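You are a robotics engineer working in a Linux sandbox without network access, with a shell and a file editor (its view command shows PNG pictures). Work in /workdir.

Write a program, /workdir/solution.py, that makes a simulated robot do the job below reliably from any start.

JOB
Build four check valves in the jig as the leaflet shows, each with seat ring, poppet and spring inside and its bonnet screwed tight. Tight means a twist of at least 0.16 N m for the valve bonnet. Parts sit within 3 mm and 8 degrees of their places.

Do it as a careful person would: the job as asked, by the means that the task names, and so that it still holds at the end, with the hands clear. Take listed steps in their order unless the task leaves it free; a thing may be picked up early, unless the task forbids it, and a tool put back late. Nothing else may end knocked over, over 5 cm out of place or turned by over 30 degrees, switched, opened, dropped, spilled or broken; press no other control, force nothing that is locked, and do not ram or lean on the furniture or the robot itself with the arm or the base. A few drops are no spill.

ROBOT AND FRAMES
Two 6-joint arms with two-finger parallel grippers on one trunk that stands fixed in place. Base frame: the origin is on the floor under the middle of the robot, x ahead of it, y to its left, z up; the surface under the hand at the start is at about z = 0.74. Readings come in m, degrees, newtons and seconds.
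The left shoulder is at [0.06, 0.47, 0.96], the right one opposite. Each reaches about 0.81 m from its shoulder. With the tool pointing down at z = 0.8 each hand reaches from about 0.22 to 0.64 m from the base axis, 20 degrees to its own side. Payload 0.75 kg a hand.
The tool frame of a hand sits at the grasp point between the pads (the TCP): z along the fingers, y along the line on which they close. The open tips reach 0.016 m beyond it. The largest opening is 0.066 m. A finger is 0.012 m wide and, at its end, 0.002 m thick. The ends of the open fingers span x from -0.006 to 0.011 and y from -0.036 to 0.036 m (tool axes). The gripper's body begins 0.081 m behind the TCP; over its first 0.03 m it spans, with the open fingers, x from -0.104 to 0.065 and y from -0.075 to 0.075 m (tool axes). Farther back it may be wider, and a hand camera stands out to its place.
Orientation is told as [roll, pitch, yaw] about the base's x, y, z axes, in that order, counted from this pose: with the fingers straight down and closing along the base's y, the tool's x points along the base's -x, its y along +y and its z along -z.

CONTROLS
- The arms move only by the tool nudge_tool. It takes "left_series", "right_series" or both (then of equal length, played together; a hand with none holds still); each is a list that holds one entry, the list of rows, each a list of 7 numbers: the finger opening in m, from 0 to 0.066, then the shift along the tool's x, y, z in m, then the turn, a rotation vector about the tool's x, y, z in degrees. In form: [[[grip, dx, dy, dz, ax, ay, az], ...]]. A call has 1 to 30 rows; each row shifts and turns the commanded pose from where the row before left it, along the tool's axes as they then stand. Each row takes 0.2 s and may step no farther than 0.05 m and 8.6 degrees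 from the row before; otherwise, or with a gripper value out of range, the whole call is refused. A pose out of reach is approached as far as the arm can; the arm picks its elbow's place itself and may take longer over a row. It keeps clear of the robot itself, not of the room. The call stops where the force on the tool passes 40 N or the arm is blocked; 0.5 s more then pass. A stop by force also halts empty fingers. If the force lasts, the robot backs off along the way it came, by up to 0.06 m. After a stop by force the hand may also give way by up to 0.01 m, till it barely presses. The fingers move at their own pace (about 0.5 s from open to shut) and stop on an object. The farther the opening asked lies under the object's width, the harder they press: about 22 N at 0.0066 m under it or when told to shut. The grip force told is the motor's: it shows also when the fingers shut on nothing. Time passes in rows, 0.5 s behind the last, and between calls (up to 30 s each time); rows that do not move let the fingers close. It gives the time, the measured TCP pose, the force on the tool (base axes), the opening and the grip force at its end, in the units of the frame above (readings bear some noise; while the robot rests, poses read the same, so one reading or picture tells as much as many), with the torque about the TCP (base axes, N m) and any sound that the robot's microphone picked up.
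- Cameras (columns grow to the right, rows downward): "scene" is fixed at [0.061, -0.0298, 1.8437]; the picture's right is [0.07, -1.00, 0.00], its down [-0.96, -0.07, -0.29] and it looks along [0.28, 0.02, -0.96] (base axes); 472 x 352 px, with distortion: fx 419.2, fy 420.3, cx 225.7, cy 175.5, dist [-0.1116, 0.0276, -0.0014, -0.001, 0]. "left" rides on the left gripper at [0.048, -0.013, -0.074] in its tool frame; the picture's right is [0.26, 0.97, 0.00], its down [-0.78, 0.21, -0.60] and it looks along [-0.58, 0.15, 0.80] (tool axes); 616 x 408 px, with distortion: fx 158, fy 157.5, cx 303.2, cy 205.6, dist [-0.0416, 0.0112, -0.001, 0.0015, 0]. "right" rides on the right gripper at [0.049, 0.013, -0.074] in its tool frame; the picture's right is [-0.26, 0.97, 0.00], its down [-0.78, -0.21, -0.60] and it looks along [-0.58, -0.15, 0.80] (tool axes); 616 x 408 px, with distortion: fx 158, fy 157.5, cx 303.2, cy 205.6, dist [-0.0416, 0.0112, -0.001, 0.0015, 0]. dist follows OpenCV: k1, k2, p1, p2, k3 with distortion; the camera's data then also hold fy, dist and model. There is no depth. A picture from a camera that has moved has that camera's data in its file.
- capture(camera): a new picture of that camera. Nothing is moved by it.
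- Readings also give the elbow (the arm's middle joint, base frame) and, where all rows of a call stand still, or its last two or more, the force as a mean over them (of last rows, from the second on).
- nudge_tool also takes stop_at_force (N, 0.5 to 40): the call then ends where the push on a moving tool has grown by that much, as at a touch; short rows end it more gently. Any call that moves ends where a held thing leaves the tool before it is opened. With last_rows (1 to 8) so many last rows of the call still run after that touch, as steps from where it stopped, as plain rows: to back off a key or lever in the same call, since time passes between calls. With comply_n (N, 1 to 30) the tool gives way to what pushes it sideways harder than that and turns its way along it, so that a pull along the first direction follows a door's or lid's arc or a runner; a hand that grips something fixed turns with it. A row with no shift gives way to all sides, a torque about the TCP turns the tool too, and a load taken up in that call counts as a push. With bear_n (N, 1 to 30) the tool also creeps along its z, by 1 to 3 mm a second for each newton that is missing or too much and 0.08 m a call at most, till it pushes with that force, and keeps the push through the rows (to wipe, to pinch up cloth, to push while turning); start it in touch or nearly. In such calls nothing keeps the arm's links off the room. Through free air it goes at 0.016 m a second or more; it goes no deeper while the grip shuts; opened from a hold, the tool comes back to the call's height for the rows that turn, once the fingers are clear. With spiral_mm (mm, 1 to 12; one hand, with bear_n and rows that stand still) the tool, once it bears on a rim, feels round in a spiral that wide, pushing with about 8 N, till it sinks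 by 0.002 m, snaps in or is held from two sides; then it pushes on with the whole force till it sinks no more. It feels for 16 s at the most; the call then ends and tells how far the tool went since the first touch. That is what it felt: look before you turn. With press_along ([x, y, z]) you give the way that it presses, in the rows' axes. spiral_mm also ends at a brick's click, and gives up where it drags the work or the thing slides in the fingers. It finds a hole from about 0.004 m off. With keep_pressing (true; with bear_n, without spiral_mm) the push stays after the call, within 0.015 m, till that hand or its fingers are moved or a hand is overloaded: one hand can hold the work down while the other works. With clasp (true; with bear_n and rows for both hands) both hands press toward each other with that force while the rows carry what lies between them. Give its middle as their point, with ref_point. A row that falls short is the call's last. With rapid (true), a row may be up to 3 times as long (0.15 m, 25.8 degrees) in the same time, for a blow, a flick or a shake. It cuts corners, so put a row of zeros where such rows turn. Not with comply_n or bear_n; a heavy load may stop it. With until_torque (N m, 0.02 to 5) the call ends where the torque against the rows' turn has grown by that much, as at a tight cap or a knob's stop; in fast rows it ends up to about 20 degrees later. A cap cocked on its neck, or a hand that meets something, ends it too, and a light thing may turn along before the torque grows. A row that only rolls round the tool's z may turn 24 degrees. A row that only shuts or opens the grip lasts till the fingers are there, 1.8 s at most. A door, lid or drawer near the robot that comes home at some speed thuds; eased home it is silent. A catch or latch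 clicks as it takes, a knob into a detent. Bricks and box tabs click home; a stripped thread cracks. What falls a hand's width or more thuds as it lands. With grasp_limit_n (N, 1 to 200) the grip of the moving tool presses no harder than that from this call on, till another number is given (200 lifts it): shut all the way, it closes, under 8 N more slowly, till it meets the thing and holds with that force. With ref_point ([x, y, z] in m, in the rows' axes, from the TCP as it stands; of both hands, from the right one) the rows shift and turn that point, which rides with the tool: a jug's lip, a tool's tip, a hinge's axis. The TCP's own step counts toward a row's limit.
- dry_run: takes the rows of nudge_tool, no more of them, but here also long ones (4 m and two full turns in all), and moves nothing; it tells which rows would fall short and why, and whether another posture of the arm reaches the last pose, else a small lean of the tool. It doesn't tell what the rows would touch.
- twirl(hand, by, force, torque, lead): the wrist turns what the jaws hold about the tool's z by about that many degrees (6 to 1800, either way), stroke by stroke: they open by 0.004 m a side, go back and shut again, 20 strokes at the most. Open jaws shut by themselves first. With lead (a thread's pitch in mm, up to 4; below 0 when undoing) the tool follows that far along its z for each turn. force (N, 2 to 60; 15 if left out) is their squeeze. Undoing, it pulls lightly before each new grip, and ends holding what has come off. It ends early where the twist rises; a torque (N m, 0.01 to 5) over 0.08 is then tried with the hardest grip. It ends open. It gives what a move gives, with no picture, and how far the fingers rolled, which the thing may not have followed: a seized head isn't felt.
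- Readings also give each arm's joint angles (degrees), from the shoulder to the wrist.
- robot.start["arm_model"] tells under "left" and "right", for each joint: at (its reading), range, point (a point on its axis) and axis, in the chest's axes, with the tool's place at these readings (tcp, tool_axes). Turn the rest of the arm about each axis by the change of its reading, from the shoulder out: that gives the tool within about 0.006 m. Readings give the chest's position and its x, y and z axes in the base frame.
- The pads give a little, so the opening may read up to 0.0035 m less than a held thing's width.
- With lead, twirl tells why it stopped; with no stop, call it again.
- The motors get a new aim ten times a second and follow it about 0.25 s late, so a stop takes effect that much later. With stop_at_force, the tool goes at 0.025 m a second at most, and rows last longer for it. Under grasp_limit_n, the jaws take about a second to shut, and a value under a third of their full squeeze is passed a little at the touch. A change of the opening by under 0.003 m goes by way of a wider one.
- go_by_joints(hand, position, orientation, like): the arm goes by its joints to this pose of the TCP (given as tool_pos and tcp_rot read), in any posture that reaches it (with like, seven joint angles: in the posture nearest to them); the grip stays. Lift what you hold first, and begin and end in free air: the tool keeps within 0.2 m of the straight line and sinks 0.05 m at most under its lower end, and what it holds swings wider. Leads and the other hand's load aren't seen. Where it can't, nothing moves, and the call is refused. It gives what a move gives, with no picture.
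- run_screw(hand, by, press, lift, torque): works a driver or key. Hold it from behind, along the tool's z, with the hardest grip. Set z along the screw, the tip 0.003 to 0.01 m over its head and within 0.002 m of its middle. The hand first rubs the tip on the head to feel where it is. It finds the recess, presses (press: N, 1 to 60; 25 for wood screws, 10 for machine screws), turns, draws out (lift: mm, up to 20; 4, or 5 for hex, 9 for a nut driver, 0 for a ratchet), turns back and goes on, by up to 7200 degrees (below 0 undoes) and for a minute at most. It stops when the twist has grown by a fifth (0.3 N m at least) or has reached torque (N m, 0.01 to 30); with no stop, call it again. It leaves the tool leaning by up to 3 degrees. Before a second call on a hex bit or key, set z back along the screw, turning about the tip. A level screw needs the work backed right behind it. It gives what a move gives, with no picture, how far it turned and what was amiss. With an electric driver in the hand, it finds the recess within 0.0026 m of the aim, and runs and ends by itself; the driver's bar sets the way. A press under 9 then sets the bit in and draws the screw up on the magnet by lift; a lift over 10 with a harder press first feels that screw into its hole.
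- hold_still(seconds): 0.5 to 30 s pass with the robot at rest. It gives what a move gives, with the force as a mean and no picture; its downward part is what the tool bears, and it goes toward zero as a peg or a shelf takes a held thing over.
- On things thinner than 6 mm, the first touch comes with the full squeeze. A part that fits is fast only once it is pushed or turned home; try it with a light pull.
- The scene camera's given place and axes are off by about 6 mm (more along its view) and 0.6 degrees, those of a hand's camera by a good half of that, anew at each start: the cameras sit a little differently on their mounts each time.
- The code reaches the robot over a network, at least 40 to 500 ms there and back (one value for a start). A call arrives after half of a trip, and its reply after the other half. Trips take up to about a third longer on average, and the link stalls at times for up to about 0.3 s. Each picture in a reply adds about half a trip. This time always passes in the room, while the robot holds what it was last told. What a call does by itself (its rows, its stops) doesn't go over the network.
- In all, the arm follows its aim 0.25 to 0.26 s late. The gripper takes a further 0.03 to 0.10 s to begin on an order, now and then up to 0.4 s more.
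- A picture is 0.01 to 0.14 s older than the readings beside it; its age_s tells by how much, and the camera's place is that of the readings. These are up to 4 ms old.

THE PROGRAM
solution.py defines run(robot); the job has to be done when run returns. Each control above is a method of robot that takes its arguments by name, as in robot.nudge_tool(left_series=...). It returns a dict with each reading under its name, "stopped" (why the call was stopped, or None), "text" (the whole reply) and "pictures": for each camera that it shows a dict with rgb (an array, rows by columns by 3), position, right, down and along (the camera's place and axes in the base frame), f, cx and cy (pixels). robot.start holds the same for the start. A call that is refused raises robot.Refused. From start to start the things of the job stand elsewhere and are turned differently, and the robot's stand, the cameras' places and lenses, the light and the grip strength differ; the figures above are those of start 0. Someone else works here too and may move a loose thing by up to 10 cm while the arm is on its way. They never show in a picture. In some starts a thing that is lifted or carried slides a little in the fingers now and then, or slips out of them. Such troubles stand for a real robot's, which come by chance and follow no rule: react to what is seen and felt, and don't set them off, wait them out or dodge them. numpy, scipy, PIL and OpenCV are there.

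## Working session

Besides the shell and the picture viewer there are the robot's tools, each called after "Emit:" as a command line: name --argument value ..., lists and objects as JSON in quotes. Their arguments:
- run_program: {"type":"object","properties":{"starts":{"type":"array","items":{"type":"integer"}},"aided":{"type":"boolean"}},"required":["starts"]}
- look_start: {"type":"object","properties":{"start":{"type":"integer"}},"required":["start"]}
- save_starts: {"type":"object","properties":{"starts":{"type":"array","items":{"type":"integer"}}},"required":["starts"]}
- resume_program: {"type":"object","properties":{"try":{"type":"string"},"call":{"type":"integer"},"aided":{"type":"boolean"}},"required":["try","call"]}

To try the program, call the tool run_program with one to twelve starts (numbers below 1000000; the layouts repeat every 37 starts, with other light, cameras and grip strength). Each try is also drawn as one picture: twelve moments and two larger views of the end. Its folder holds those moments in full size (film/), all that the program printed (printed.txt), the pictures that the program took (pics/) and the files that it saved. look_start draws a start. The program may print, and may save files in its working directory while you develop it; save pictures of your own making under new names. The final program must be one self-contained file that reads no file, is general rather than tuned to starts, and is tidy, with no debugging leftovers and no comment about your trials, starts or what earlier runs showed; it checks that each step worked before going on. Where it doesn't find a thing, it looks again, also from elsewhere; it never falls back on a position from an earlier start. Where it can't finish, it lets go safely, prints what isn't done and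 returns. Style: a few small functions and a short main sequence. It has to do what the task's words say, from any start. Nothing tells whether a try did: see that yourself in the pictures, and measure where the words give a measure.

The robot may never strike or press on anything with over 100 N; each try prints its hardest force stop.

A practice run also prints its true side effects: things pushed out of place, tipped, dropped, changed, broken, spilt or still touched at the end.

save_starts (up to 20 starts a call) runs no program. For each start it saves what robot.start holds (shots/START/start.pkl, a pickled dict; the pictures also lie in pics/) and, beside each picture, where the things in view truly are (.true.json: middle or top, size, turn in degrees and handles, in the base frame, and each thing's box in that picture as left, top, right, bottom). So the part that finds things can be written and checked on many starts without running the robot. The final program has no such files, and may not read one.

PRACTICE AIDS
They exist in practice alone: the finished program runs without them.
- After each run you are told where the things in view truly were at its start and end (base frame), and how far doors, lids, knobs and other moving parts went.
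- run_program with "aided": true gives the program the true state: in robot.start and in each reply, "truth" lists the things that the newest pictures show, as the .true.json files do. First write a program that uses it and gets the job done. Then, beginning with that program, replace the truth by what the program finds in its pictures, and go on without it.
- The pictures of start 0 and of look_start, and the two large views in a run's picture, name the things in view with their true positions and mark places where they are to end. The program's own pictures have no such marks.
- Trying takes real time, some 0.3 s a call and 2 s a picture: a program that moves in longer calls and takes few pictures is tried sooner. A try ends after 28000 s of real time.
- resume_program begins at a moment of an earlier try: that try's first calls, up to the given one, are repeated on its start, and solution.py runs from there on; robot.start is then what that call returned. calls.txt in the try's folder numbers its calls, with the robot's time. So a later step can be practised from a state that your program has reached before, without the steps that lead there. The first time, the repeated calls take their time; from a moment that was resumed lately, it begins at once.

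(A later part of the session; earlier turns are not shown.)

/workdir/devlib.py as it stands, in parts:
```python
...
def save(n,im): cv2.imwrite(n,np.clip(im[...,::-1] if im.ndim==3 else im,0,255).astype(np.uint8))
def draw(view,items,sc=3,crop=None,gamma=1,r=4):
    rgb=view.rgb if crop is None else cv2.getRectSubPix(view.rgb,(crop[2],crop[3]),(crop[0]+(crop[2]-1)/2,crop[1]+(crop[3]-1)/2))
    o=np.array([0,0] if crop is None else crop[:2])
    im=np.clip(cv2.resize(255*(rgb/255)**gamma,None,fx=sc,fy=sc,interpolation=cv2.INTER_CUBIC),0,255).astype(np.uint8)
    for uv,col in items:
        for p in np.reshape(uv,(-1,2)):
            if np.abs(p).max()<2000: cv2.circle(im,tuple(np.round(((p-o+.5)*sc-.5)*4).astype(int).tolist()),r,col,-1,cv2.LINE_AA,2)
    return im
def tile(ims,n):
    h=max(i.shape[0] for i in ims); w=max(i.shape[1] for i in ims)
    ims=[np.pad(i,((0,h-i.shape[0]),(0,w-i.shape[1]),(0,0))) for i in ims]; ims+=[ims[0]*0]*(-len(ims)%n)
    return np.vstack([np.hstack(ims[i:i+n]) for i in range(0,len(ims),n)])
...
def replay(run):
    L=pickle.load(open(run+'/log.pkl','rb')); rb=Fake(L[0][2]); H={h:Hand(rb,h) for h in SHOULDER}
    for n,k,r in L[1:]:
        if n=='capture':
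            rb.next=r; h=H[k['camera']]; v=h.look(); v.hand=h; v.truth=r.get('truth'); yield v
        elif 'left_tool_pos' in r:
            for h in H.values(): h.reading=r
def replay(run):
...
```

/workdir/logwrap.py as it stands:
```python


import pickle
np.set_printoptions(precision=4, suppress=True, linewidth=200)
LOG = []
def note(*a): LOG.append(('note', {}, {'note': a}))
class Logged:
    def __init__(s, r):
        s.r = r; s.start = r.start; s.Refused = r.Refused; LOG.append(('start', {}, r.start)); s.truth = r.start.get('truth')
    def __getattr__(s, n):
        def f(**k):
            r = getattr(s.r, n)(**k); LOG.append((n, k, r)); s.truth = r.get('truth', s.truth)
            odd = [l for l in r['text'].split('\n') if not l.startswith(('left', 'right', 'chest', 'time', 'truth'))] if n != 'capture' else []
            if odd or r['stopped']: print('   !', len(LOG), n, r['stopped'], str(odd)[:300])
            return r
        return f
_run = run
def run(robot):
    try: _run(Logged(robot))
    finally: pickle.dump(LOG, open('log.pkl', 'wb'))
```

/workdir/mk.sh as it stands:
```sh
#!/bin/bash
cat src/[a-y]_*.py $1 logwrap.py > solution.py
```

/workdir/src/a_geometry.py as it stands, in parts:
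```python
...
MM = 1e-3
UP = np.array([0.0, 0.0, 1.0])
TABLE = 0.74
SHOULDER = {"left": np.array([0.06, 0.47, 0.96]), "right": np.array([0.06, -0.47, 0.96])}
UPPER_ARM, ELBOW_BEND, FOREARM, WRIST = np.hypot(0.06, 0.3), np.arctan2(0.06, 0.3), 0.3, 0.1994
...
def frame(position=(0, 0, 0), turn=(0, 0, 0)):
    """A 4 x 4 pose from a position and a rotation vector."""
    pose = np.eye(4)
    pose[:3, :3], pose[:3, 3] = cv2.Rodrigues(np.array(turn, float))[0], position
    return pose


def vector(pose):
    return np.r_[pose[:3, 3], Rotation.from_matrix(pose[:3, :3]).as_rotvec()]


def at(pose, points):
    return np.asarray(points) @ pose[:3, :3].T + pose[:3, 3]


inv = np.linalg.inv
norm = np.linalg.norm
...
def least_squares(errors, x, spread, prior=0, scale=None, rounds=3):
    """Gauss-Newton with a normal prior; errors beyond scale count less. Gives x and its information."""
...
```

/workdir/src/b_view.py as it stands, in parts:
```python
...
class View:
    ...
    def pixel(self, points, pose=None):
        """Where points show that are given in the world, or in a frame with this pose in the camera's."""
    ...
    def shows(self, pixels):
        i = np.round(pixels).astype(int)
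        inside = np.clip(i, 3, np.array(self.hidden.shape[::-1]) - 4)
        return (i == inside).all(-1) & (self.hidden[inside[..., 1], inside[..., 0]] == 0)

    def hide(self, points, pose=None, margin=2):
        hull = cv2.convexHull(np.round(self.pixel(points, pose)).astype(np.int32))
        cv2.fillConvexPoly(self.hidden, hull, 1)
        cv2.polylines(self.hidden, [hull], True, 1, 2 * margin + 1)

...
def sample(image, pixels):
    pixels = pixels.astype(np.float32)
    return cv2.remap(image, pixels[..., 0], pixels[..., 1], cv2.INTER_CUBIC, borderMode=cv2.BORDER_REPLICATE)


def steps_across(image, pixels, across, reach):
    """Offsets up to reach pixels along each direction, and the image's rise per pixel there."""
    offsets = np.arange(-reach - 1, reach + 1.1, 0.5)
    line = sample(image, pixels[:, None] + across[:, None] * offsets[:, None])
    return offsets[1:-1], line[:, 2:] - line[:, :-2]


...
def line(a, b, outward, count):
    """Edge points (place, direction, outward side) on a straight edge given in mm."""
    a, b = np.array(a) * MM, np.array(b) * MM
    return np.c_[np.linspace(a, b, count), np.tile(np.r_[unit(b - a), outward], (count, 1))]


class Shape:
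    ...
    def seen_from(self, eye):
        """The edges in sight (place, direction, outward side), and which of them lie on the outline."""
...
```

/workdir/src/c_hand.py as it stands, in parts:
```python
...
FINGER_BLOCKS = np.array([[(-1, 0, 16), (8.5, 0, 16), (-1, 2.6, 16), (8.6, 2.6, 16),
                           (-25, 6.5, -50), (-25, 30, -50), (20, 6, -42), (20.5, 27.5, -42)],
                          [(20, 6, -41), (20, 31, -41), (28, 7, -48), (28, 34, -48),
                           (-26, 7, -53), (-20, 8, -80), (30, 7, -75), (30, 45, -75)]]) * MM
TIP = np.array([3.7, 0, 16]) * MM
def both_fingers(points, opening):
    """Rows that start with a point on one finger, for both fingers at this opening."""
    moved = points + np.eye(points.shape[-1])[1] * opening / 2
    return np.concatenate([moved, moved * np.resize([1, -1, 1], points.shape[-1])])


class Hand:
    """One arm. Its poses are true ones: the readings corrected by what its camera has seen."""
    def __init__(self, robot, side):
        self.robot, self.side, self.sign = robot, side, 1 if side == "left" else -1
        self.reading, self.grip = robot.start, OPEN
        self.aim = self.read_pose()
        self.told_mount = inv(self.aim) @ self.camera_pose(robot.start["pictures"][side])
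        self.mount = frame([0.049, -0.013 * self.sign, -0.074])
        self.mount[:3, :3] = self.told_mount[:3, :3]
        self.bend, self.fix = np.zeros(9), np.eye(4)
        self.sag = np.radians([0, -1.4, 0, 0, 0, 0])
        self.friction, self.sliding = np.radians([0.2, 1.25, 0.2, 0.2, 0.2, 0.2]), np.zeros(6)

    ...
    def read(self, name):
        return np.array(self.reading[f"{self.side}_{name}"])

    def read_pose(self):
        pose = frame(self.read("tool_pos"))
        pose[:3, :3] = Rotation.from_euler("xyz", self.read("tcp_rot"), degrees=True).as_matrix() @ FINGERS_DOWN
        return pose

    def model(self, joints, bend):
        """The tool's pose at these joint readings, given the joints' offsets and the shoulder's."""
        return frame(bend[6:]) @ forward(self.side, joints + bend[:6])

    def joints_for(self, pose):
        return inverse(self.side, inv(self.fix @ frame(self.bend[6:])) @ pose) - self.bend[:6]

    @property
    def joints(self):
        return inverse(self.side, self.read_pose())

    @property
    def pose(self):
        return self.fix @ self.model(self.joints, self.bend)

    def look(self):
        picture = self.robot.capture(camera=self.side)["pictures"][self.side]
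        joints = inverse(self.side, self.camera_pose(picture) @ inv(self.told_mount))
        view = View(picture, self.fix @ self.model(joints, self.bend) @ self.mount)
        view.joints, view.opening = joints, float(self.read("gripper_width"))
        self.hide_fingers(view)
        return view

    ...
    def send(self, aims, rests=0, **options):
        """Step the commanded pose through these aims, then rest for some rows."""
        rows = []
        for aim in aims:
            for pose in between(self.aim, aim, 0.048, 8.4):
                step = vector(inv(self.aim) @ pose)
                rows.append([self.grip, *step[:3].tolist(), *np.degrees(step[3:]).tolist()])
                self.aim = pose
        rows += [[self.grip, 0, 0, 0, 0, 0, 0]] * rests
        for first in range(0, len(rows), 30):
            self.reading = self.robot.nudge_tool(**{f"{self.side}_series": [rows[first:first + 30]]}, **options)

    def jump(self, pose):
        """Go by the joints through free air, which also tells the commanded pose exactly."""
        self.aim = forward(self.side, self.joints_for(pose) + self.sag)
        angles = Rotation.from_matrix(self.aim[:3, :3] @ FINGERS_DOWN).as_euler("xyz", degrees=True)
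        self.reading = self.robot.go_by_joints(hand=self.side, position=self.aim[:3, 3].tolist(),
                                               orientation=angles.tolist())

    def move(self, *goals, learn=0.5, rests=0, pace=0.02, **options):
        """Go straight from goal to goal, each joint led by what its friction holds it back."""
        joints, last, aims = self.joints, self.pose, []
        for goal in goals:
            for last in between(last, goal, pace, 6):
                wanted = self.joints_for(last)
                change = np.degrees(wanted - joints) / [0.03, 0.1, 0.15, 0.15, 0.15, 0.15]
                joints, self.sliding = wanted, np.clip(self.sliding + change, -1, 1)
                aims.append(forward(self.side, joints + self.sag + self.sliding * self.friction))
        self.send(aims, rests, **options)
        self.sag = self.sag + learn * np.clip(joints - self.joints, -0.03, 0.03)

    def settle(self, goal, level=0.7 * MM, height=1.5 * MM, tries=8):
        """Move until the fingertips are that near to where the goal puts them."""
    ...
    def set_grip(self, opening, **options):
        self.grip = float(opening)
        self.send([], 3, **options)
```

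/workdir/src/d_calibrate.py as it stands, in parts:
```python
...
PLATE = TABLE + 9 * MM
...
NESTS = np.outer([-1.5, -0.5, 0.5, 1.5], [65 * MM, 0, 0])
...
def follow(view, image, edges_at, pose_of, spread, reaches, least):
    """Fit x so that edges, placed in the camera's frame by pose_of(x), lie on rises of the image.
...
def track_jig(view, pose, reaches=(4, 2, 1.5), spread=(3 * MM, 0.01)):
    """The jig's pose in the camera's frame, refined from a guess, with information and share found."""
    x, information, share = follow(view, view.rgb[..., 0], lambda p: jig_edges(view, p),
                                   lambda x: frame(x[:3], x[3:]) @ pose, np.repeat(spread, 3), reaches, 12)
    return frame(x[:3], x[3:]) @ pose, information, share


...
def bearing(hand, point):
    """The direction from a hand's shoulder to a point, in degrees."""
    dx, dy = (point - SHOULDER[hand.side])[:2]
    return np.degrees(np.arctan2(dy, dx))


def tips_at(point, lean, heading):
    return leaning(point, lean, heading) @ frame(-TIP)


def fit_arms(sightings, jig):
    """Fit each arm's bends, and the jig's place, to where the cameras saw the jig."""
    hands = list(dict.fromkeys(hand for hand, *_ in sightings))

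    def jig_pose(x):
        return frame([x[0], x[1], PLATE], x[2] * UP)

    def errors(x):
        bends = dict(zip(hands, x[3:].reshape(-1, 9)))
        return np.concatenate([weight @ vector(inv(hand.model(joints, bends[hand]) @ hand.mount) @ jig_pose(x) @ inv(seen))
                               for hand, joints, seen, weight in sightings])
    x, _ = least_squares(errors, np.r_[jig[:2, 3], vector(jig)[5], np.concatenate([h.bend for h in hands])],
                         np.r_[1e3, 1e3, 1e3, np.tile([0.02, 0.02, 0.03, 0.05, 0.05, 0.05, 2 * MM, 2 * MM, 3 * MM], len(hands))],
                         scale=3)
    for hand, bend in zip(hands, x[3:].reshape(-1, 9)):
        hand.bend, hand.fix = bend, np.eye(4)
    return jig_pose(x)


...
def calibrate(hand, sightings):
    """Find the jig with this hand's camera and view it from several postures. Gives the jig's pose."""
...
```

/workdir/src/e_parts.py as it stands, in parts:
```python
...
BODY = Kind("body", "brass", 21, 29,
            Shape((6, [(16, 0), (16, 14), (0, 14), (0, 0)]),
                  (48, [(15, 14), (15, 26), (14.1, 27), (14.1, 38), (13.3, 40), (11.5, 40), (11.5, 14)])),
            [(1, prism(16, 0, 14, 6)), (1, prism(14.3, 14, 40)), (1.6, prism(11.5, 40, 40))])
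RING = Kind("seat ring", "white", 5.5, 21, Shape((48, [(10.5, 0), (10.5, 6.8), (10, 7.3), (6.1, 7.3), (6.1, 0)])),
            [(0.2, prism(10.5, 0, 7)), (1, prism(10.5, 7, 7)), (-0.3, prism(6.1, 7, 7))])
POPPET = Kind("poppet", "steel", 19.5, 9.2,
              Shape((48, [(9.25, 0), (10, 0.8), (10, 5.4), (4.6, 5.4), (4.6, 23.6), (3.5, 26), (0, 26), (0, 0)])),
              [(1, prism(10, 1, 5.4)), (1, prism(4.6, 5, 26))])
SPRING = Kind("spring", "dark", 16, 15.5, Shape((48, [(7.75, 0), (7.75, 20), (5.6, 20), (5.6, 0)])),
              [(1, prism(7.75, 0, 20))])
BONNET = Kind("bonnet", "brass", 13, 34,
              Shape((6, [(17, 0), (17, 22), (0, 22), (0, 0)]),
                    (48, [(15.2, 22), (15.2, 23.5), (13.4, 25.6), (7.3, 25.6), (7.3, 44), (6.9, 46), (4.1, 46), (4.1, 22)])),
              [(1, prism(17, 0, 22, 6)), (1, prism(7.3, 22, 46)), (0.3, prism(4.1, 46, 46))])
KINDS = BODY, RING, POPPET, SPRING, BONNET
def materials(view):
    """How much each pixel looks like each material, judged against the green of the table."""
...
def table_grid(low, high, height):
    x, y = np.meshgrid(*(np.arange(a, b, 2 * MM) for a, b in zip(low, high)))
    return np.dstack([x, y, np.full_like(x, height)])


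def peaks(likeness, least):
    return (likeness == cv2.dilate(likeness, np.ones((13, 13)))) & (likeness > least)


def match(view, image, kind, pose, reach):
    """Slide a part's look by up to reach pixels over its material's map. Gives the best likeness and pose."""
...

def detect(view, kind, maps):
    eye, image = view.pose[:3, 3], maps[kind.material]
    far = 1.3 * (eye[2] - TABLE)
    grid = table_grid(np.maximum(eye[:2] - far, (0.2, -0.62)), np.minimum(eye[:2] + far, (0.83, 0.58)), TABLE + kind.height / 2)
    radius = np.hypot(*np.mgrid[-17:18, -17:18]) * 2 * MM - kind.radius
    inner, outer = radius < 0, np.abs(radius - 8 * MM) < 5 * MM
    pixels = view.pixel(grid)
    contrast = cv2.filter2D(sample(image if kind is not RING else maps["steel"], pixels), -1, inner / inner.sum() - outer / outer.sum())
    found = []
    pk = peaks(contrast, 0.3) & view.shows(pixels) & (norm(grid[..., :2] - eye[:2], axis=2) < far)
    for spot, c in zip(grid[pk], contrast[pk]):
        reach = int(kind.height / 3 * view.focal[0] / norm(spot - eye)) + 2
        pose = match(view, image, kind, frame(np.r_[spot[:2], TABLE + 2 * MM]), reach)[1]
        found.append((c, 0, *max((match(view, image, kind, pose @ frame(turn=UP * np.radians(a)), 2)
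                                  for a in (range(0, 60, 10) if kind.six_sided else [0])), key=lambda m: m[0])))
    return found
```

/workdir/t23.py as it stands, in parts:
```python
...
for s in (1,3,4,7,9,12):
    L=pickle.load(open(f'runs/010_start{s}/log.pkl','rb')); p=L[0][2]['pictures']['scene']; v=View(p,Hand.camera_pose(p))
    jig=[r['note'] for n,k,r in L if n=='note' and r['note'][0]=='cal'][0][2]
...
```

View /workdir/v/a.png

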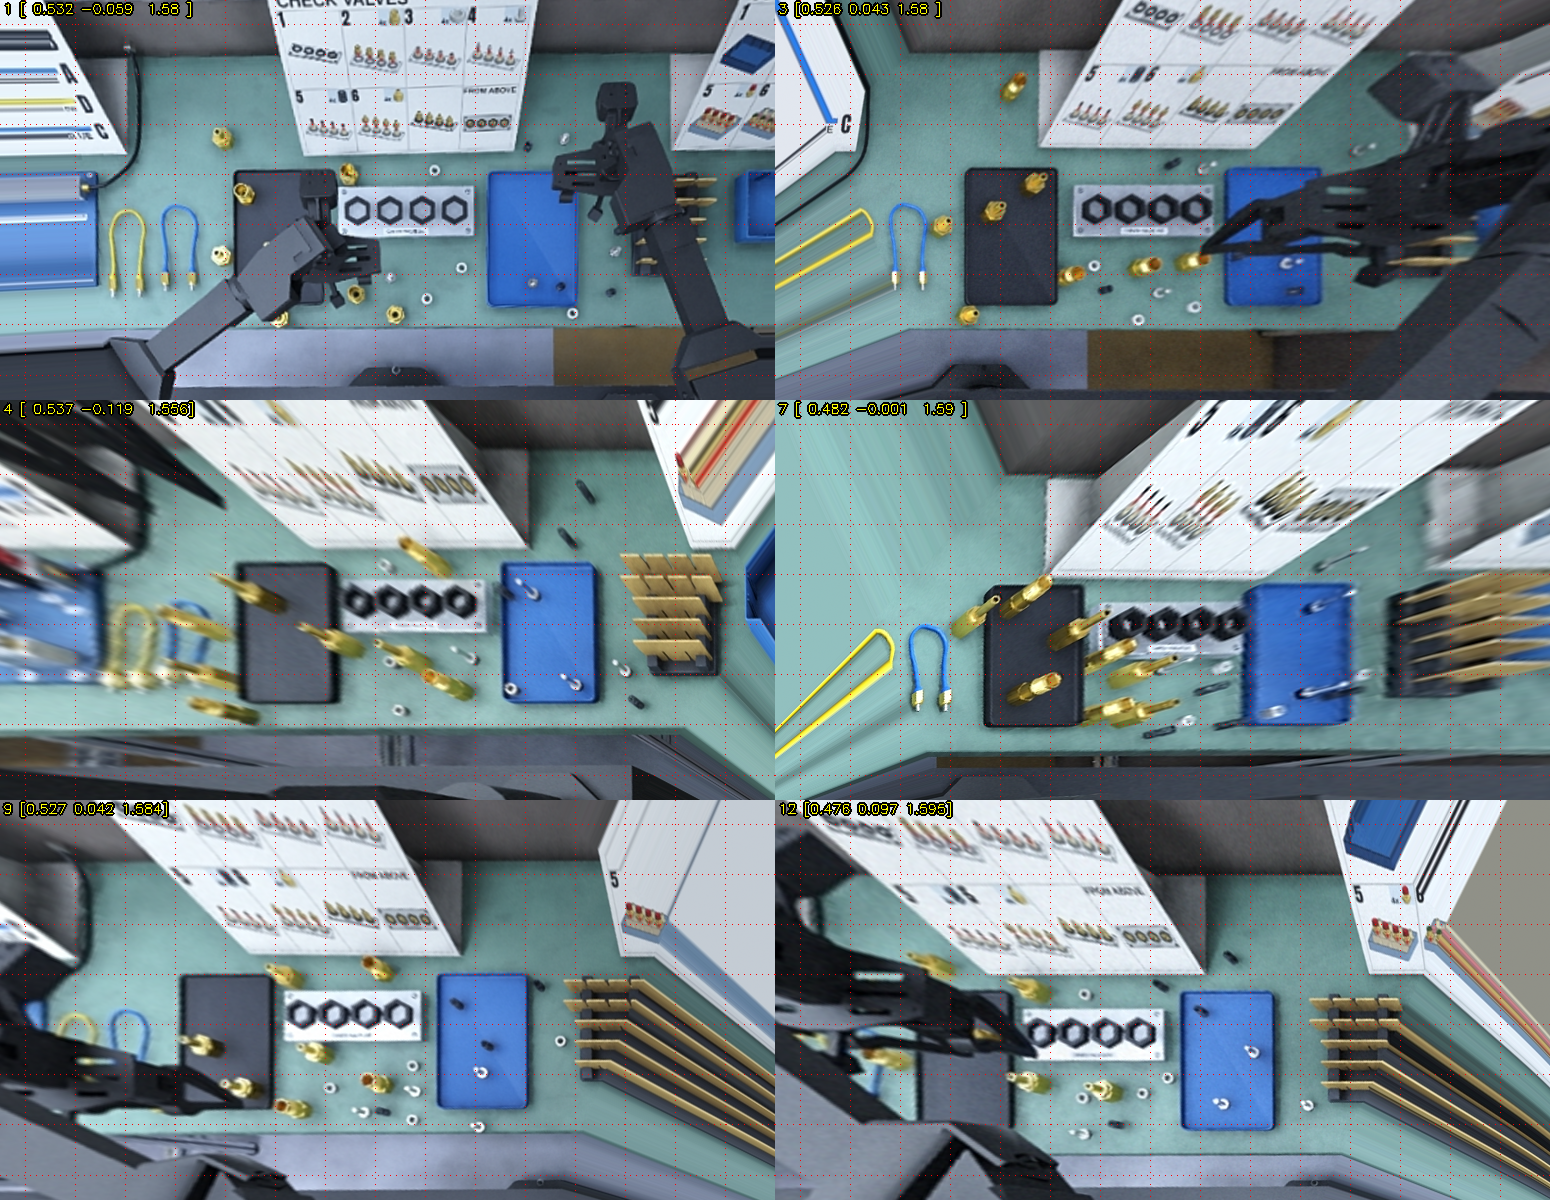

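```bash
cd /workdir && cat > t24.py <<'E'
from devlib import *
def poly(P): return np.vstack([np.linspace(a,b,40) for a,b in zip(P,P[1:]+P[:1])])
def box(x0,x1,y0,y1,z): return np.vstack([poly([(x0,y0,h),(x1,y0,h),(x1,y1,h),(x0,y1,h)]) for h in (0,z)])
def tent(y0,y1,x0=.115,x1=.31,h=.228): return np.vstack([poly([(x0,y0,0),(x0,y1,0),(x1,y1,h),(x1,y0,h)]),poly([(x0,y0,0),(x1,y0,0),(x1,y0,h)]),poly([(x0,y1,0),(x1,y1,0),(x1,y1,h)])])
items=[(tent(-.21,.21),(255,0,0)),(tent(-.95,-.53),(255,0,0)),(tent(.56,.98),(255,0,0)),(box(-.13,.06,-.59,-.44,.06),(255,0,255)),(box(-.19,.08,.17,.355,.012),(255,255,0)),(box(-.19,.08,-.345,-.16,.012),(255,255,0)),(box(-.15,.08,.62,.9,.04),(255,0,255)),(box(-.06,.08,-.85,-.65,.04),(255,0,255))]
ims=[]
for s,ids in ((2,(19,28,55,58)),(12,(19,28,55,58)),(4,(19,28,55,58))):
    V={v.i:v for v in replay(f'runs/010_start{s}')}
    for i in ids:
        v=V[i]; J=v.jig@frame([0,0,TABLE-PLATE],-UP*np.pi/2)
        it=[]
        for P,c in items:
            P=at(J,P); q=at(inv(v.pose),P); it.append((v.pixel(P[(q[:,2]>.02)&(norm(q[:,:2],axis=1)<2.4*q[:,2])]),c))
        ims.append(draw(v,it,1,(0,0,616,345),r=4))
save('v/a.png',tile(ims,3))
E
python t24.py
```

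```text
(no output)
```

View /workdir/v/a.png

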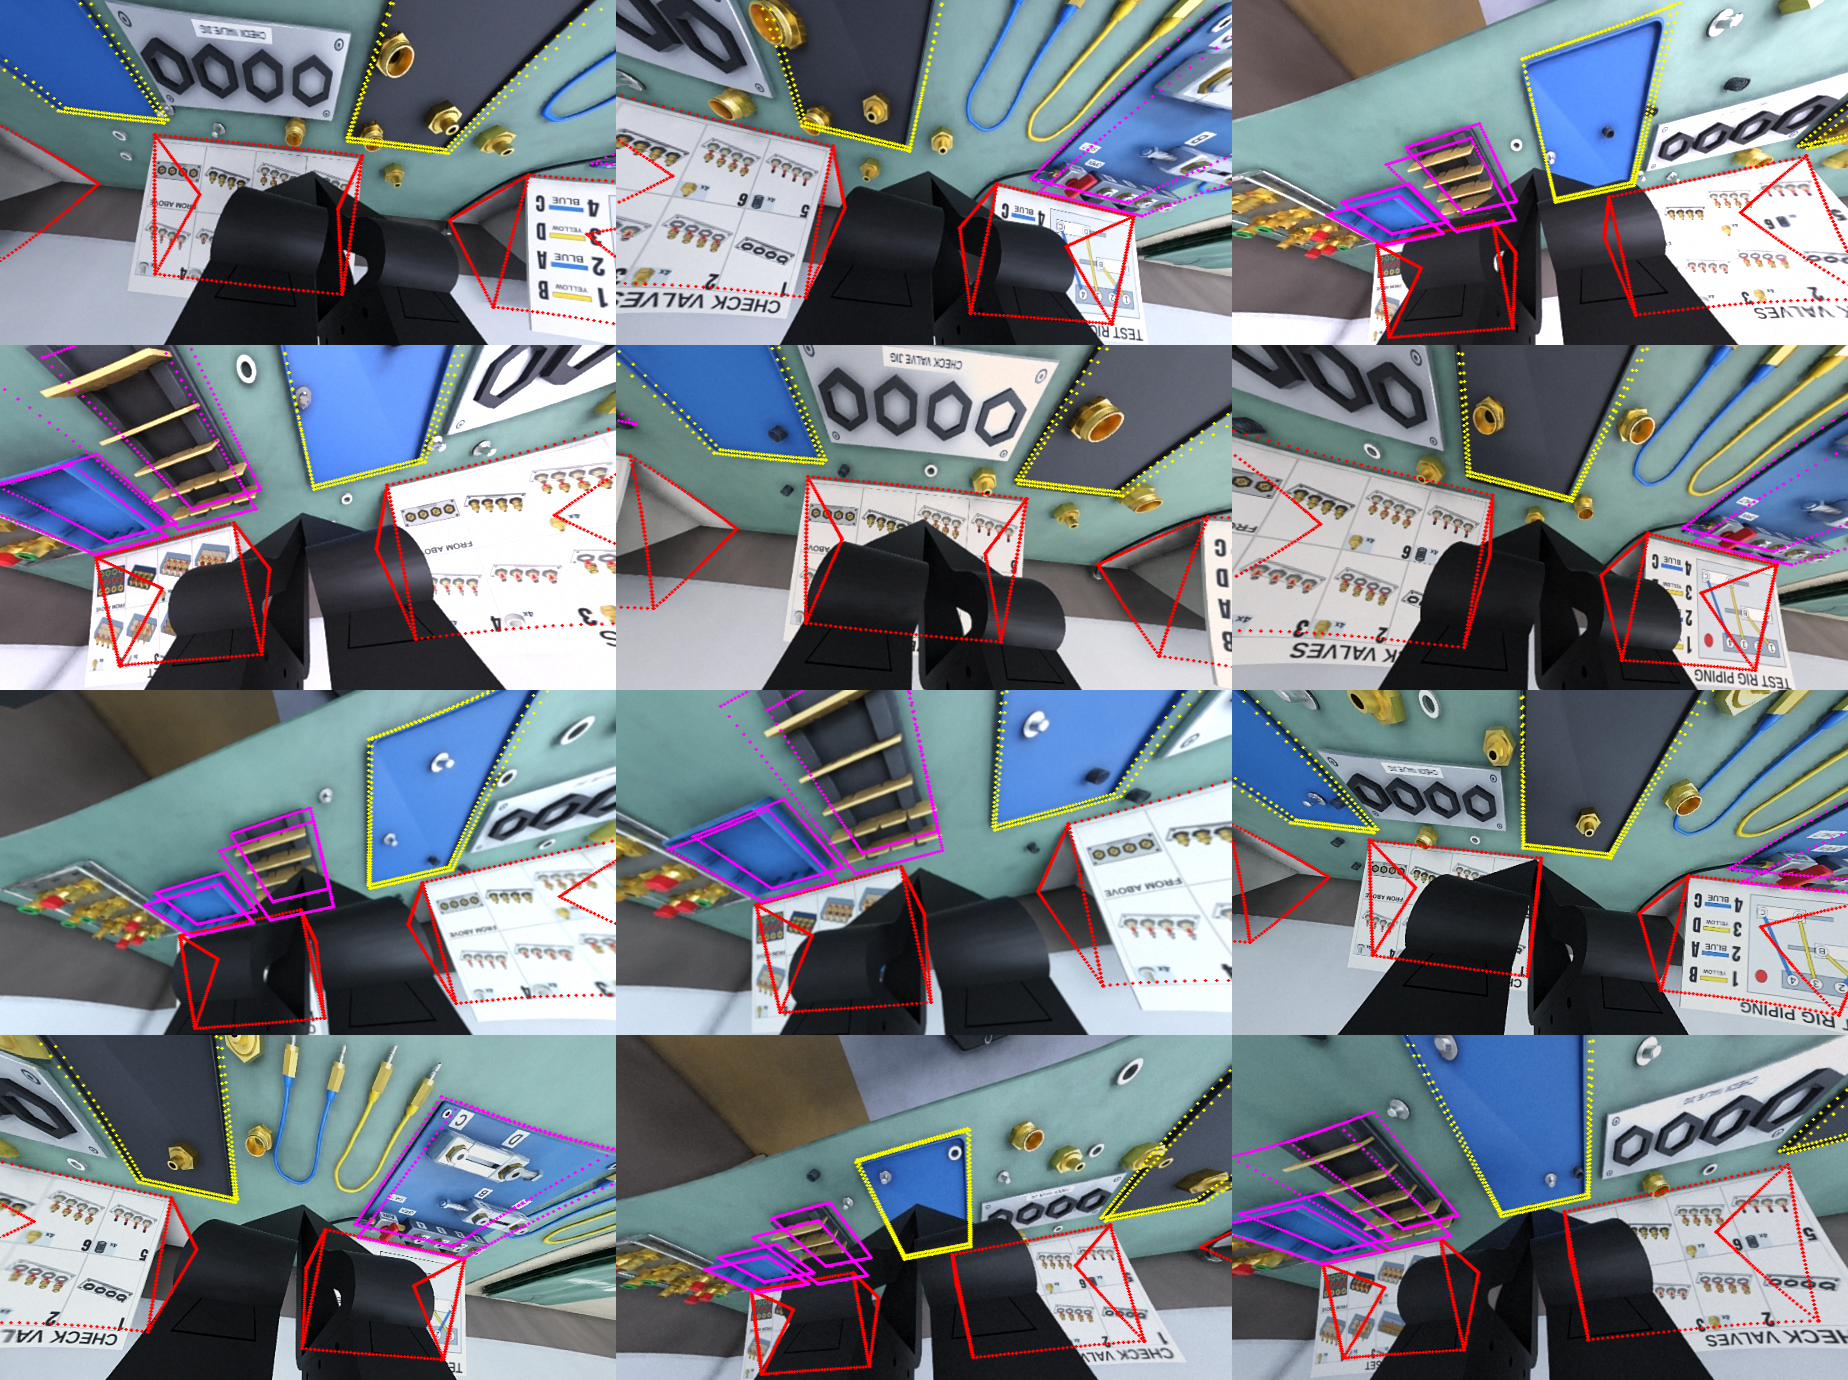

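```bash
cd /workdir && cat > t25.py <<'E'
from devlib import *
for s,i,uv,y in ((2,19,(128,291),-.21),(12,19,(783-616,637-345),-.21),(2,28,(780-616,328),.21),(12,28,(1459-1232,670-345),.21),(4,19,(1347-1232,966-690),-.21),(4,28,(140,1356-1035),.21)):
    v={v.i:v for v in replay(f'runs/010_start{s}')}[i]; J=v.jig@frame([0,0,TABLE-PLATE],-UP*np.pi/2)
    x,_=least_squares(lambda x:v.pixel(at(J,[x[0],y,x[1]]))-uv,np.array([.28,.25]),[10,10],rounds=10); print(s,i,x)
E
python t25.py
```

```text
2 19 [0.272 0.267]
12 19 [0.2625 0.2598]
2 28 [0.266  0.2777]
12 28 [0.3353 0.2644]
4 19 [0.2664 0.2627]
4 28 [0.3363 0.2714]
```

```bash
cd /workdir && grep -h -B2 -A6 -i "measured one" -r runs/009_start0/printed.txt | cut -c1-700 | head -30; python - <<'E'
import pickle
L=pickle.load(open('runs/009_start0/log.pkl','rb'))
for i,(n,k,r) in enumerate(L):
    if n=='nudge_tool' and r['stopped']: print(i,r['text'][:2500]); print([k for k in r]); break
E
```

```text
 lifted 0.0089 [ 0.3938 -0.0942  0.7914] [([0.387, -0.085, 0.805], [0.792, 0.819], 2)]
valve spring [ 0.439 -0.078  0.74 ] 25 45.965985160883086
   ! 220 nudge_tool stopped in row 1 (right hand): the force on the tool passed its limit at 42 N (the readings are from after the stop); the commanded pose is now the measured one ['stops so far: 1, the hardest at 42 N', 'stopped in row 1 (right hand): the force on the tool passed its limit at 42 N (the readings are from after the stop); the commanded pose is now the measured one']
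 grip 0.0 17.0
   ! 223 nudge_tool None ['stops so far: 1, the hardest at 42 N']
 lifted 0.0 [ 0.4431 -0.0796  0.8013] []
   ! 226 nudge_tool None ['stops so far: 1, the hardest at 42 N']
   ! 227 nudge_tool None ['stops so far: 1, the hardest at 42 N']
   ! 228 nudge_tool None ['stops so far: 1, the hardest at 42 N']
219 time_s: 197.3
left_tool_pos: [0.3198, 0.3712, 0.9911]
left_tcp_rot: [2.4, 2.2, -16.9]
left_force: [2.7, -0.6, 2.7]
left_mean force: [1.16, -0.7, -0.66]
left_moment: [0.1, 0.17, 0.01]
left_gripper_width: 0.0381
left_grasp_force: 0.2
left_joint angles: [22.3, -12.0, 0.0, 116.5, -2.2, 77.9, 5.9]
left_elbow: [0.056, 0.4712, 1.266]
right_tool_pos: [0.4321, -0.0791, 0.7626]
right_tcp_rot: [0.2, -23.7, 46.6]
right_force: [0.6, 2.3, -6.0]
right_mean force: [1.1, -4.09, 32.02]
right_moment: [-0.02, -0.06, 0.01]
right_gripper_width: 0.0
right_grasp_force: 17.0
right_joint angles: [46.3, 40.4, 0.0, 92.5, 0.9, 23.4, -1.2]
right_elbow: [0.226, -0.2969, 1.1499]
right joints allow a turn about the tool's z of: [170.0, -170.0]
chest position: [-0.0001, 0.0, 0.96]
chest axes: [[1.0, 0.0, 0.0], [0.0, 1.0, 0.0], [0.0, 0.0, 1.0]]
stops so far: 1, the hardest at 42 N
stopped in row 1 (right hand): the force on the tool passed its limit at 42 N (the readings are from after the stop); the commanded pose is now the measured one
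['stopped', 'text', 'time_s', 'left_tool_pos', 'left_tcp_rot', 'left_force', 'left_mean force', 'left_moment', 'left_gripper_width', 'left_grasp_force', 'left_joint angles', 'left_elbow', 'right_tool_pos', 'right_tcp_rot', 'right_force', 'right_mean force', 'right_moment', 'right_gripper_width', 'right_grasp_force', 'right_joint angles', 'right_elbow', "right joints allow a turn about the tool's z of", 'chest position', 'chest axes', 'stops so far', 'stopped in row 1 (right hand)', 'truth', 'pictures']
```

```bash
cd /workdir && python - <<'E'
import re
s=open('src/c_hand.py').read()
s=s.replace("self.bend, self.fix = np.zeros(9), np.eye(4)","self.bend = np.zeros(9)")
s=s.replace("inv(self.fix @ frame(self.bend[6:])) @ pose","frame(-self.bend[6:]) @ pose").replace("self.fix @ ","")
s=s.replace('''    @property
    def joints(self):''','''    def reaches(self, pose):
        """Whether the arm gets there with room to spare, its wrist well bent."""
        if norm(pose[:3, 3] - WRIST * pose[:3, 2] - SHOULDER[self.side] - self.bend[6:]) > 0.588:
            return False
        joints = np.degrees(self.joints_for(pose))
        return joints[1] < 67 and abs(joints[3]) < 100 and 14 < joints[4] < 100 and abs(joints[5]) < 160

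    @property
    def joints(self):''')
s=s.replace('''            self.reading = self.robot.nudge_tool(**{f"{self.side}_series": [rows[first:first + 30]]}, **options)
''','''            self.reading = self.robot.nudge_tool(**{f"{self.side}_series": [rows[first:first + 30]]}, **options)
            if self.reading["stopped"]:
                self.aim = self.read_pose()
                return False
        return True
''')
s=s.replace('''        self.send(aims, rests, **options)
        self.sag = self.sag + learn * np.clip(joints - self.joints, -0.03, 0.03)
''','''        if not self.send(aims, rests, **options):
            return False
        self.sag = self.sag + learn * np.clip(joints - self.joints, -0.03, 0.03)
        return True
''')
open('src/c_hand.py','w').write(s)
s=open('src/d_calibrate.py').read()
s=s.replace("hand.bend, hand.fix = bend, np.eye(4)","hand.bend = bend")
open('src/d_calibrate.py','w').write(s)
s=open('src/b_view.py').read()
s=s.replace('''    """Offsets up to reach pixels along each direction, and the image's rise per pixel there."""''','''    """Offsets up to reach pixels along each direction, and the image's rise (or change of colour) there."""''')
s=s.replace('''    return offsets[1:-1], line[:, 2:] - line[:, :-2]''','''    rise = line[:, 2:] - line[:, :-2]
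    return offsets[1:-1], rise if image.ndim == 2 else norm(rise, axis=2)''')
open('src/b_view.py','w').write(s)
s=open('src/e_parts.py').read()
s=s[:s.index('def detect(')]+'''def detect(view, kinds=KINDS):
    """The upright parts that a view shows, best first, as (likeness, kind, pose)."""
    eye, maps, found = view.pose[:3, 3], materials(view), []
    far = 1.4 * (eye[2] - TABLE)
    for kind in kinds:
        grid = table_grid(np.maximum(eye[:2] - far, (0.2, -0.62)), np.minimum(eye[:2] + far, (0.83, 0.58)),
                          TABLE + kind.height / 2)
        radius, pixels = np.hypot(*np.mgrid[-17:18, -17:18]) * 2 * MM - kind.radius, view.pixel(grid)
        inner, outer = radius < 0, np.abs(radius - 8 * MM) < 5 * MM
        contrast = cv2.filter2D(sample(maps["steel" if kind is RING else kind.material], pixels), -1,
                                inner / inner.sum() - outer / outer.sum())
        spots = peaks(contrast, 0.4) & view.shows(pixels) & (norm(grid[..., :2] - eye[:2], axis=2) < far)
        for spot, strength in zip(grid[spots], contrast[spots]):
            reach = int(kind.height / 3 * view.focal[0] / norm(spot - eye)) + 2
            pose = match(view, maps[kind.material], kind, frame(np.r_[spot[:2], TABLE + 2 * MM]), reach)[1]
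            likeness, pose = max((match(view, maps[kind.material], kind, pose @ frame(turn=yaw * UP), 2)
                                  for yaw in np.radians(range(0, 60 if kind.six_sided else 1, 10))), key=first)
            found.append((likeness + 0.17 * (kind is RING) + min(0, strength - 0.6), kind, pose))
    return apart([f for f in found if f[0] > 0.7])


def first(row):
    return row[0]


def apart(found):
    """Of things found at one place, keep the likeliest."""
    kept = []
    for row in sorted(found, key=first, reverse=True):
        if all(norm(row[2][:2, 3] - other[2][:2, 3]) > 24 * MM for other in kept):
            kept.append(row)
    return kept


def track(view, kind, pose, spread, reaches=(3, 2, 1.5)):
    """Refine a part's pose by its edges; spread is its doubt in its own axes (mm, degrees). Gives pose and share."""
    middle = frame(kind.grip_height * UP)

    def placed(x):
        return pose @ middle @ frame(x[:3], x[3:]) @ inv(middle)

    def edges_at(seen):
        edges, outline = kind.shape.seen_from(inv(seen)[:3, 3])
        return edges[view.shows(view.pixel(edges[:, :3], seen)) & (outline | (kind is not SPRING))]
    x, _, share = follow(view, view.rgb, edges_at, lambda x: inv(view.pose) @ placed(x),
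                         0.3 * np.r_[np.multiply(spread[:3], MM), np.radians(spread[3:])] + 1e-6, reaches, 14)
    return placed(x), share
'''
open('src/e_parts.py','w').write(s)
E
cat > src/f_bench.py <<'E'


# ---------------------------------------------------------------- the bench, and choosing grasps

def walls(x0, y0, x1, y1):
    return [(x0, y0, x1, y0, 12, 2), (x0, y1, x1, y1, 12, 2), (x0, y0, x0, y1, 12, 2), (x1, y0, x1, y1, 12, 2)]


def box_points(x, y, z, step=16):
    axes = [np.linspace(a, b, 2 + int(abs(b - a) / step)) for a, b in (x, y, z)]
    return np.stack(np.meshgrid(*axes), -1).reshape(-1, 3) * MM


# Keep-out blocks round the jig (ahead, left; mm): two corners, top, rounding.
FURNITURE = MM * np.array(
    [(-52, -132, 52, 132, 9, 0), (0, -98, 0, 98, 20, 28), (-130, -900, 70, -440, 70, 0), (-160, 610, 90, 900, 60, 0)]
    + walls(-188, 173, 79, 353) + walls(-188, -343, 79, -163)
    + [(115 + 0.577 * z, y0, 320, y1, z + 10, 0) for z in range(0, 270, 15) for y0, y1 in ((-212, 212), (-950, -528), (555, 980))])
FINGER_POINTS = np.vstack([np.linspace(FINGER_BLOCKS[0, :4], FINGER_BLOCKS[0, 4:], 8).reshape(-1, 3), FINGER_BLOCKS[1]])
GRIPPER_POINTS = np.vstack([box_points((-25, 25), (-75, 75), (-81, -115), 25), box_points((-108, -60), (-21, 21), (-90, -140), 30),
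                            box_points((45, 72), (-23, 23), (-70, -95), 12), box_points((-35, 35), (-35, 35), (-130, -200), 40)])
LEANS, HEADINGS = range(10, 41, 5), np.arange(-130, 131, 5)
TRAVEL = TABLE + 0.135


def yaw_of(pose):
    return np.degrees(np.arctan2(pose[1, 0], pose[0, 0]))


def heading_of(tool):
    return np.degrees(np.arctan2(-tool[0, 1], tool[1, 1]))


class Part:
    def __init__(self, kind, pose):
        self.kind, self.pose = kind, pose

    @property
    def grip_point(self):
        return at(self.pose, self.kind.grip_height * UP)


class Bench:
    """What is known to stand where: the jig, the loose parts, and the parts in each nest."""

    def __init__(self, hands, jig):
        self.hands, self.jig, self.loose, self.valves = hands, jig, [], [[] for _ in NESTS]
        self.station = jig @ frame([0, 0, TABLE - PLATE], -np.pi / 2 * UP)

    @property
    def parts(self):
        return self.loose + sum(self.valves, [])

    def blocks(self, but=()):
        rows = []
        for part in self.parts:
            if part not in but:
                x, y, z = at(inv(self.station), part.pose[:3, 3])
                rows.append((x, y, x, y, z + part.kind.height, part.kind.radius))
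        return np.vstack([FURNITURE, *rows])

    def room(self, points, blocks):
        """The least distance between these points and the blocks."""
        p = at(inv(self.station), points)[:, None]
        flat = norm(np.maximum(np.maximum(blocks[:, :2] - p[..., :2], p[..., :2] - blocks[:, 2:4]), 0), axis=2)
        return np.hypot(np.maximum(flat - blocks[:, 5], 0), np.maximum(p[..., 2] - blocks[:, 4], 0)).min()

    def costs(self, hand, point, lean, opening, but):
        """For each heading, how awkward it is to have the fingertips at a point (infinite if impossible)."""
        costs, blocks = np.full(len(HEADINGS), np.inf), self.blocks(but)
        fingers, ahead = both_fingers(FINGER_POINTS, opening), bearing(hand, point)
        for k in np.flatnonzero(np.abs(HEADINGS - ahead) < 80):
            pose = tips_at(point, lean, HEADINGS[k])
            if hand.reaches(pose) and hand.reaches(frame(0.06 * UP) @ pose):
                room = min(1.5 * self.room(at(pose, fingers), blocks), self.room(at(pose, GRIPPER_POINTS), blocks))
                if room > 3 * MM:
                    costs[k] = (30 * MM / min(room, 30 * MM)) + ((HEADINGS[k] - ahead) / 50) ** 2
        return costs

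    def travel(self, hand, goal):
        """Go over everything to a pose, keeping back from the leaflet."""
        if norm(at(goal, TIP)[:2] - at(hand.pose, TIP)[:2]) < 0.03:
            return hand.move(goal, rests=1)
        way = []
        for pose in (hand.pose, goal):
            tip = at(pose, TIP)
            high = frame(max(0, TRAVEL - tip[2]) * UP) @ pose
            way.append([high, frame([min(0, self.jig[0, 3] + 0.06 - tip[0]), 0, 0]) @ high])
        return hand.move(*way[0], *way[1][::-1], goal, rests=1, pace=0.04)
E
cat > e6.py <<'E'
def park(h): h.move(tips_at([.33,.36*h.sign,.97],0,-20*h.sign),pace=.04)
def setup(robot):
    H=[Hand(robot,s) for s in SHOULDER]; S=[]; V=[]
    for h in H: h.jump(tips_at([.33,.36*h.sign,.97],0,-20*h.sign))
    for h in H:
        jig=calibrate(h,S); h.grip=0
        for x,y,lean,hd in ((.48,.1,20,-10),(.33,.1,8,-10),(.33,.36,8,0),(.47,.36,15,0),(.61,.36,24,0)):
            h.move(tips_at([x,y*h.sign,.94],lean,hd*h.sign),rests=1); note('survey'); V.append((h,h.look()))
        park(h)
    note('cal',{h.side:(h.bend,h.mount) for h in H},jig); print('jig',vector(jig),len(S))
    B=Bench(H,jig); F=[]
    for h,v in V: v.pose=h.model(v.joints,h.bend)@h.mount; F+=detect(v)
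    F=[f for f in apart(F) if (np.abs(at(inv(jig),f[2][:3,3])[:2])>(.135,.055)).any()]
    for k in KINDS: B.loose+=[Part(k,p) for l,kk,p in F if kk is k][:4]
    return B
def mm(p): return (np.asarray(p)*1e3).round(1)
def tr(robot,p):
    if not robot.truth: return None
    t=min(robot.truth,key=lambda t:norm(np.array(t['centre'])-p)); return t['name'],t['centre'],t['foot_top_z'],t['tilt'],t['yaw']
def flat(pose): return frame(pose[:3,3],np.radians(yaw_of(pose))*UP)
def pick(B,h,part,lean,heading):
    k=part.kind; h.grip=k.grip_width+16*MM
    B.travel(h,tips_at(part.pose[:3,3]+(k.height+.04)*UP,lean,heading)); note('hover',k.name,part.pose); v=h.look()
    like,_,pose=min(detect(v,[k]),key=lambda f:norm(f[2][:3,3]-part.pose[:3,3])); print(' pick',k.name,h.side,lean,heading,'like',round(like,2),mm(pose[:3,3]),mm(pose[:3,3]-part.pose[:3,3]))
    y0=yaw_of(part.pose); pose=pose@frame(turn=UP*np.radians(np.round((y0-yaw_of(pose))/60)*60))
    part.pose,sh=track(v,k,pose,[4,4,3,0,0,8*k.six_sided]); print('  ',mm(part.pose[:3,3]),round(yaw_of(part.pose),1),round(sh,2)); note('fit',k.name,part.pose)
    h.move(tips_at(part.pose[:3,3]+(k.height+.012)*UP,lean,heading),rests=1); v=h.look()
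    part.pose,sh=track(v,k,part.pose,[2,2,2,0,0,3*k.six_sided]); print('  ',mm(part.pose[:3,3]),round(yaw_of(part.pose),1),round(sh,2)); note('fit',k.name,part.pose)
    if k is BONNET: heading+=(yaw_of(part.pose)-heading)%60-30
    for n in range(3):
        ok=h.settle(tips_at(part.grip_point,lean,heading),1.3*MM,1*MM); v=h.look()
        part.pose,sh=track(v,k,part.pose,[1,1,1,0,0,2*k.six_sided]); miss=at(h.pose,TIP)-part.grip_point; print('  ',mm(part.pose[:3,3]),round(yaw_of(part.pose),1),round(sh,2),ok,mm(miss)); note('fit',k.name,part.pose)
        if norm(miss)<2*MM: break
    h.set_grip(0); held=inv(h.pose)@part.pose; held=frame([0,-at(held,k.grip_height*UP)[1],0])@held
    print('   grip',h.read('gripper_width'),h.read('grasp_force')); B.loose.remove(part)
    h.move(frame(.04*UP)@h.pose,rests=1); return in_hand(h,h.look(),k,held)
def in_hand(h,v,k,held):
    tool=v.pose@inv(h.mount); pose,sh=track(v,k,tool@held,[1,1,1,3,3,3*k.six_sided]); note('fit',k.name,pose); new=inv(tool)@pose; d=vector(inv(held)@new)
    print('   held',mm(at(new,k.grip_height*UP)-TIP),'change',mm(d[:3]),np.degrees(d[3:]).round(1),round(sh,2)); v.hide(at(pose,k.shape.points)); return new
SEAT={BODY:(0,10.4),RING:(14,40),POPPET:(22,40),SPRING:(27.4,48),BONNET:(28,48)}
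def locate(B,h,v,n,jig):
    for p in B.parts: v.hide(at(jig@inv(B.jig)@p.pose,p.kind.shape.points)) if p not in B.valves[n] else 0
    keep=v.hidden.copy()
    for p in B.valves[n]: v.hide(at(jig@inv(B.jig)@p.pose,p.kind.shape.points))
    seen,_,sh=track_jig(v,inv(v.pose)@jig,(5,3,2,1.5)); v.hidden=keep; new=v.pose@seen; note('jig',new)
    print('   jig',mm(at(new,NESTS[n])-at(jig,NESTS[n])),np.degrees(vector(inv(jig)@new)[3:]).round(1),round(sh,2),end=' ')
    nest=new@frame(NESTS[n])
    if B.valves[n]:
        body,sh=track(v,BODY,nest,[1,1,.3,0,0,2]); note('fit','body',body); print('body',mm(at(inv(nest),body[:3,3])),round(sh,2),end=''); nest=body
    print(); return new,nest
def place(robot,B,h,k,held,n,heading):
    seat,rim=np.array(SEAT[k])*MM; jig=B.jig; nest=jig@frame(NESTS[n])
    def goal(z,dx=0,dy=0):
        g=nest@frame([dx,dy,z])@inv(held); turn=heading-heading_of(g)
        return nest@frame([dx,dy,z],UP*np.radians(np.round(turn/60)*60 if k is BODY else turn))@inv(held)
    def where(): return at(inv(nest)@h.pose@held,np.zeros(3))
    B.travel(h,goal(rim+.025))
    for z in (.007,None):
        v=h.look(); held=in_hand(h,v,k,held); jig,nest=locate(B,h,v,n,jig); print('   at',mm(where()))
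        h.settle(goal(rim+(z or .005)),(1.5 if z else .6)*MM,2*MM)
    depth={BODY:0,RING:rim-3*MM,POPPET:seat+2*MM,SPRING:seat+2*MM,BONNET:.030}[k]; print('   from',mm(where()))
    h.move(goal(rim-3*MM),goal(depth-2*MM),learn=0,pace=.004); print('   down',mm(where()),h.read('force'))
    for t in range(3):
        if where()[2]<depth+1.2*MM or k is BONNET: break
        h.move(*[goal(rim-4*MM,*(r*np.array([np.cos(a),np.sin(a)]))) for a,r in zip(np.arange(16)*np.pi/4,np.linspace(.8,2.5,16)*MM)],goal(depth-2*MM),learn=0); print('   wiggle',mm(where()),h.read('force'))
    v=h.look(); held=in_hand(h,v,k,held); jig,nest=locate(B,h,v,n,jig); print('   at',mm(where()))
    if k is BONNET: return nest,held
    h.set_grip(k.grip_width+10*MM); h.move(frame(.05*UP)@h.pose,rests=1); note('after'); h.look(); print('   truth',tr(robot,at(nest,(seat+k.height/2)*UP)))
    B.valves[n].append(Part(k,B.jig@frame(NESTS[n]+seat*UP)))
def plan(B,k,n):
    best=[]; nest=B.jig@frame(NESTS[n]+SEAT[k][0]*MM*UP)
    for h in B.hands:
        for lean in LEANS:
            put=B.costs(h,at(nest,k.grip_height*UP),lean,k.grip_width+10*MM,B.valves[n])
            if k is BONNET: put=np.max([np.roll(put,s) for s in range(-6,7)],0)
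            if not np.isfinite(put).any(): continue
            for p in B.loose:
                if p.kind is not k: continue
                take=B.costs(h,p.grip_point,lean,k.grip_width+16*MM,[p]); c=take[:,None]+put+lean/15
                if k is BODY: c[np.abs((HEADINGS[:,None]-yaw_of(p.pose)-HEADINGS+yaw_of(nest)+30)%60-30)>2.5]=np.inf
                if k is BONNET: c[np.abs((HEADINGS-yaw_of(p.pose))%60-30)>2.5]=np.inf
                i,j=np.unravel_index(c.argmin(),c.shape); best.append((c[i,j],h,p,lean,HEADINGS[i],HEADINGS[j]))
    return min(best,key=first)
def run(robot):
    B=setup(robot); last=None
    n=int(np.argmin(np.abs(at(B.jig,NESTS)[:,1]+.05)))
    for k in KINDS:
        c,h,p,lean,a,b=plan(B,k,n); print('plan',k.name,n,c,h.side,lean,a,b)
        if last not in (None,h): B.travel(last,tips_at([.33,.36*last.sign,.97],0,-20*last.sign))
        last=h; r=place(robot,B,h,k,pick(B,h,p,lean,a),n,b)
    note('state',h.side,r,h.aim,h.sag,h.sliding,B.jig,n,h.grip)
E
sed -i "s/if not l.startswith(('left', 'right', 'chest', 'time', 'truth'))/if not l.startswith(('left', 'right', 'chest', 'time', 'truth', 'stops so', 'stopped'))/" logwrap.py; ./mk.sh e6.py && cat > t26.py <<'E'
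from devlib import *
exec(open('e6.py').read())
import time
V=[v for v in replay('runs/010_start2') if v.tag and v.tag[0]=='survey']; jig=V[0].jig; B=Bench([V[0].hand,V[-1].hand],jig); t=time.time()
F=[f for f in apart(sum([detect(v) for v in V],[])) if (np.abs(at(inv(jig),f[2][:3,3])[:2])>(.135,.055)).any()]
for k in KINDS: B.loose+=[Part(k,p) for l,kk,p in F if kk is k][:4]
print(len(B.loose),time.time()-t)
for k in KINDS:
    for n in (0,2):
        c,h,p,lean,a,b=plan(B,k,n); print(k.name,n,c,h.side,p.pose[:3,3],lean,a,b,time.time()-t)
E
python t26.py
```

```text
20 2.8908512592315674
body 0 4.74207335457366 right [0.3181 0.1164 0.742 ] 20 70 40 3.8778369426727295
body 2 3.9602914377280287 left [0.3181 0.1164 0.742 ] 10 -65 -35 5.77734637260437
seat ring 0 4.283393185682639 right [ 0.6507 -0.3338  0.742 ] 10 15 40 7.490819215774536
seat ring 2 4.2845093048111185 left [0.3245 0.0454 0.742 ] 10 -60 -45 9.223425388336182
poppet 0 2.667095821116584 right [ 0.3151 -0.1069  0.742 ] 10 55 40 10.78556776046753
poppet 2 3.002212514324549 left [ 0.3151 -0.1069  0.742 ] 15 -65 -45 12.303265571594238
spring 0 2.667924464325181 right [ 0.2648 -0.0937  0.742 ] 10 60 40 14.065600633621216
spring 2 3.001686910434673 left [ 0.2648 -0.0937  0.742 ] 15 -70 -45 15.888787508010864
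bonnet 0 3.094461368642357 right [ 0.3134 -0.0254  0.742 ] 10 50 40 16.63844323158264
bonnet 2 3.431074123264497 left [ 0.3134 -0.0254  0.742 ] 15 -70 -45 18.426922082901
```

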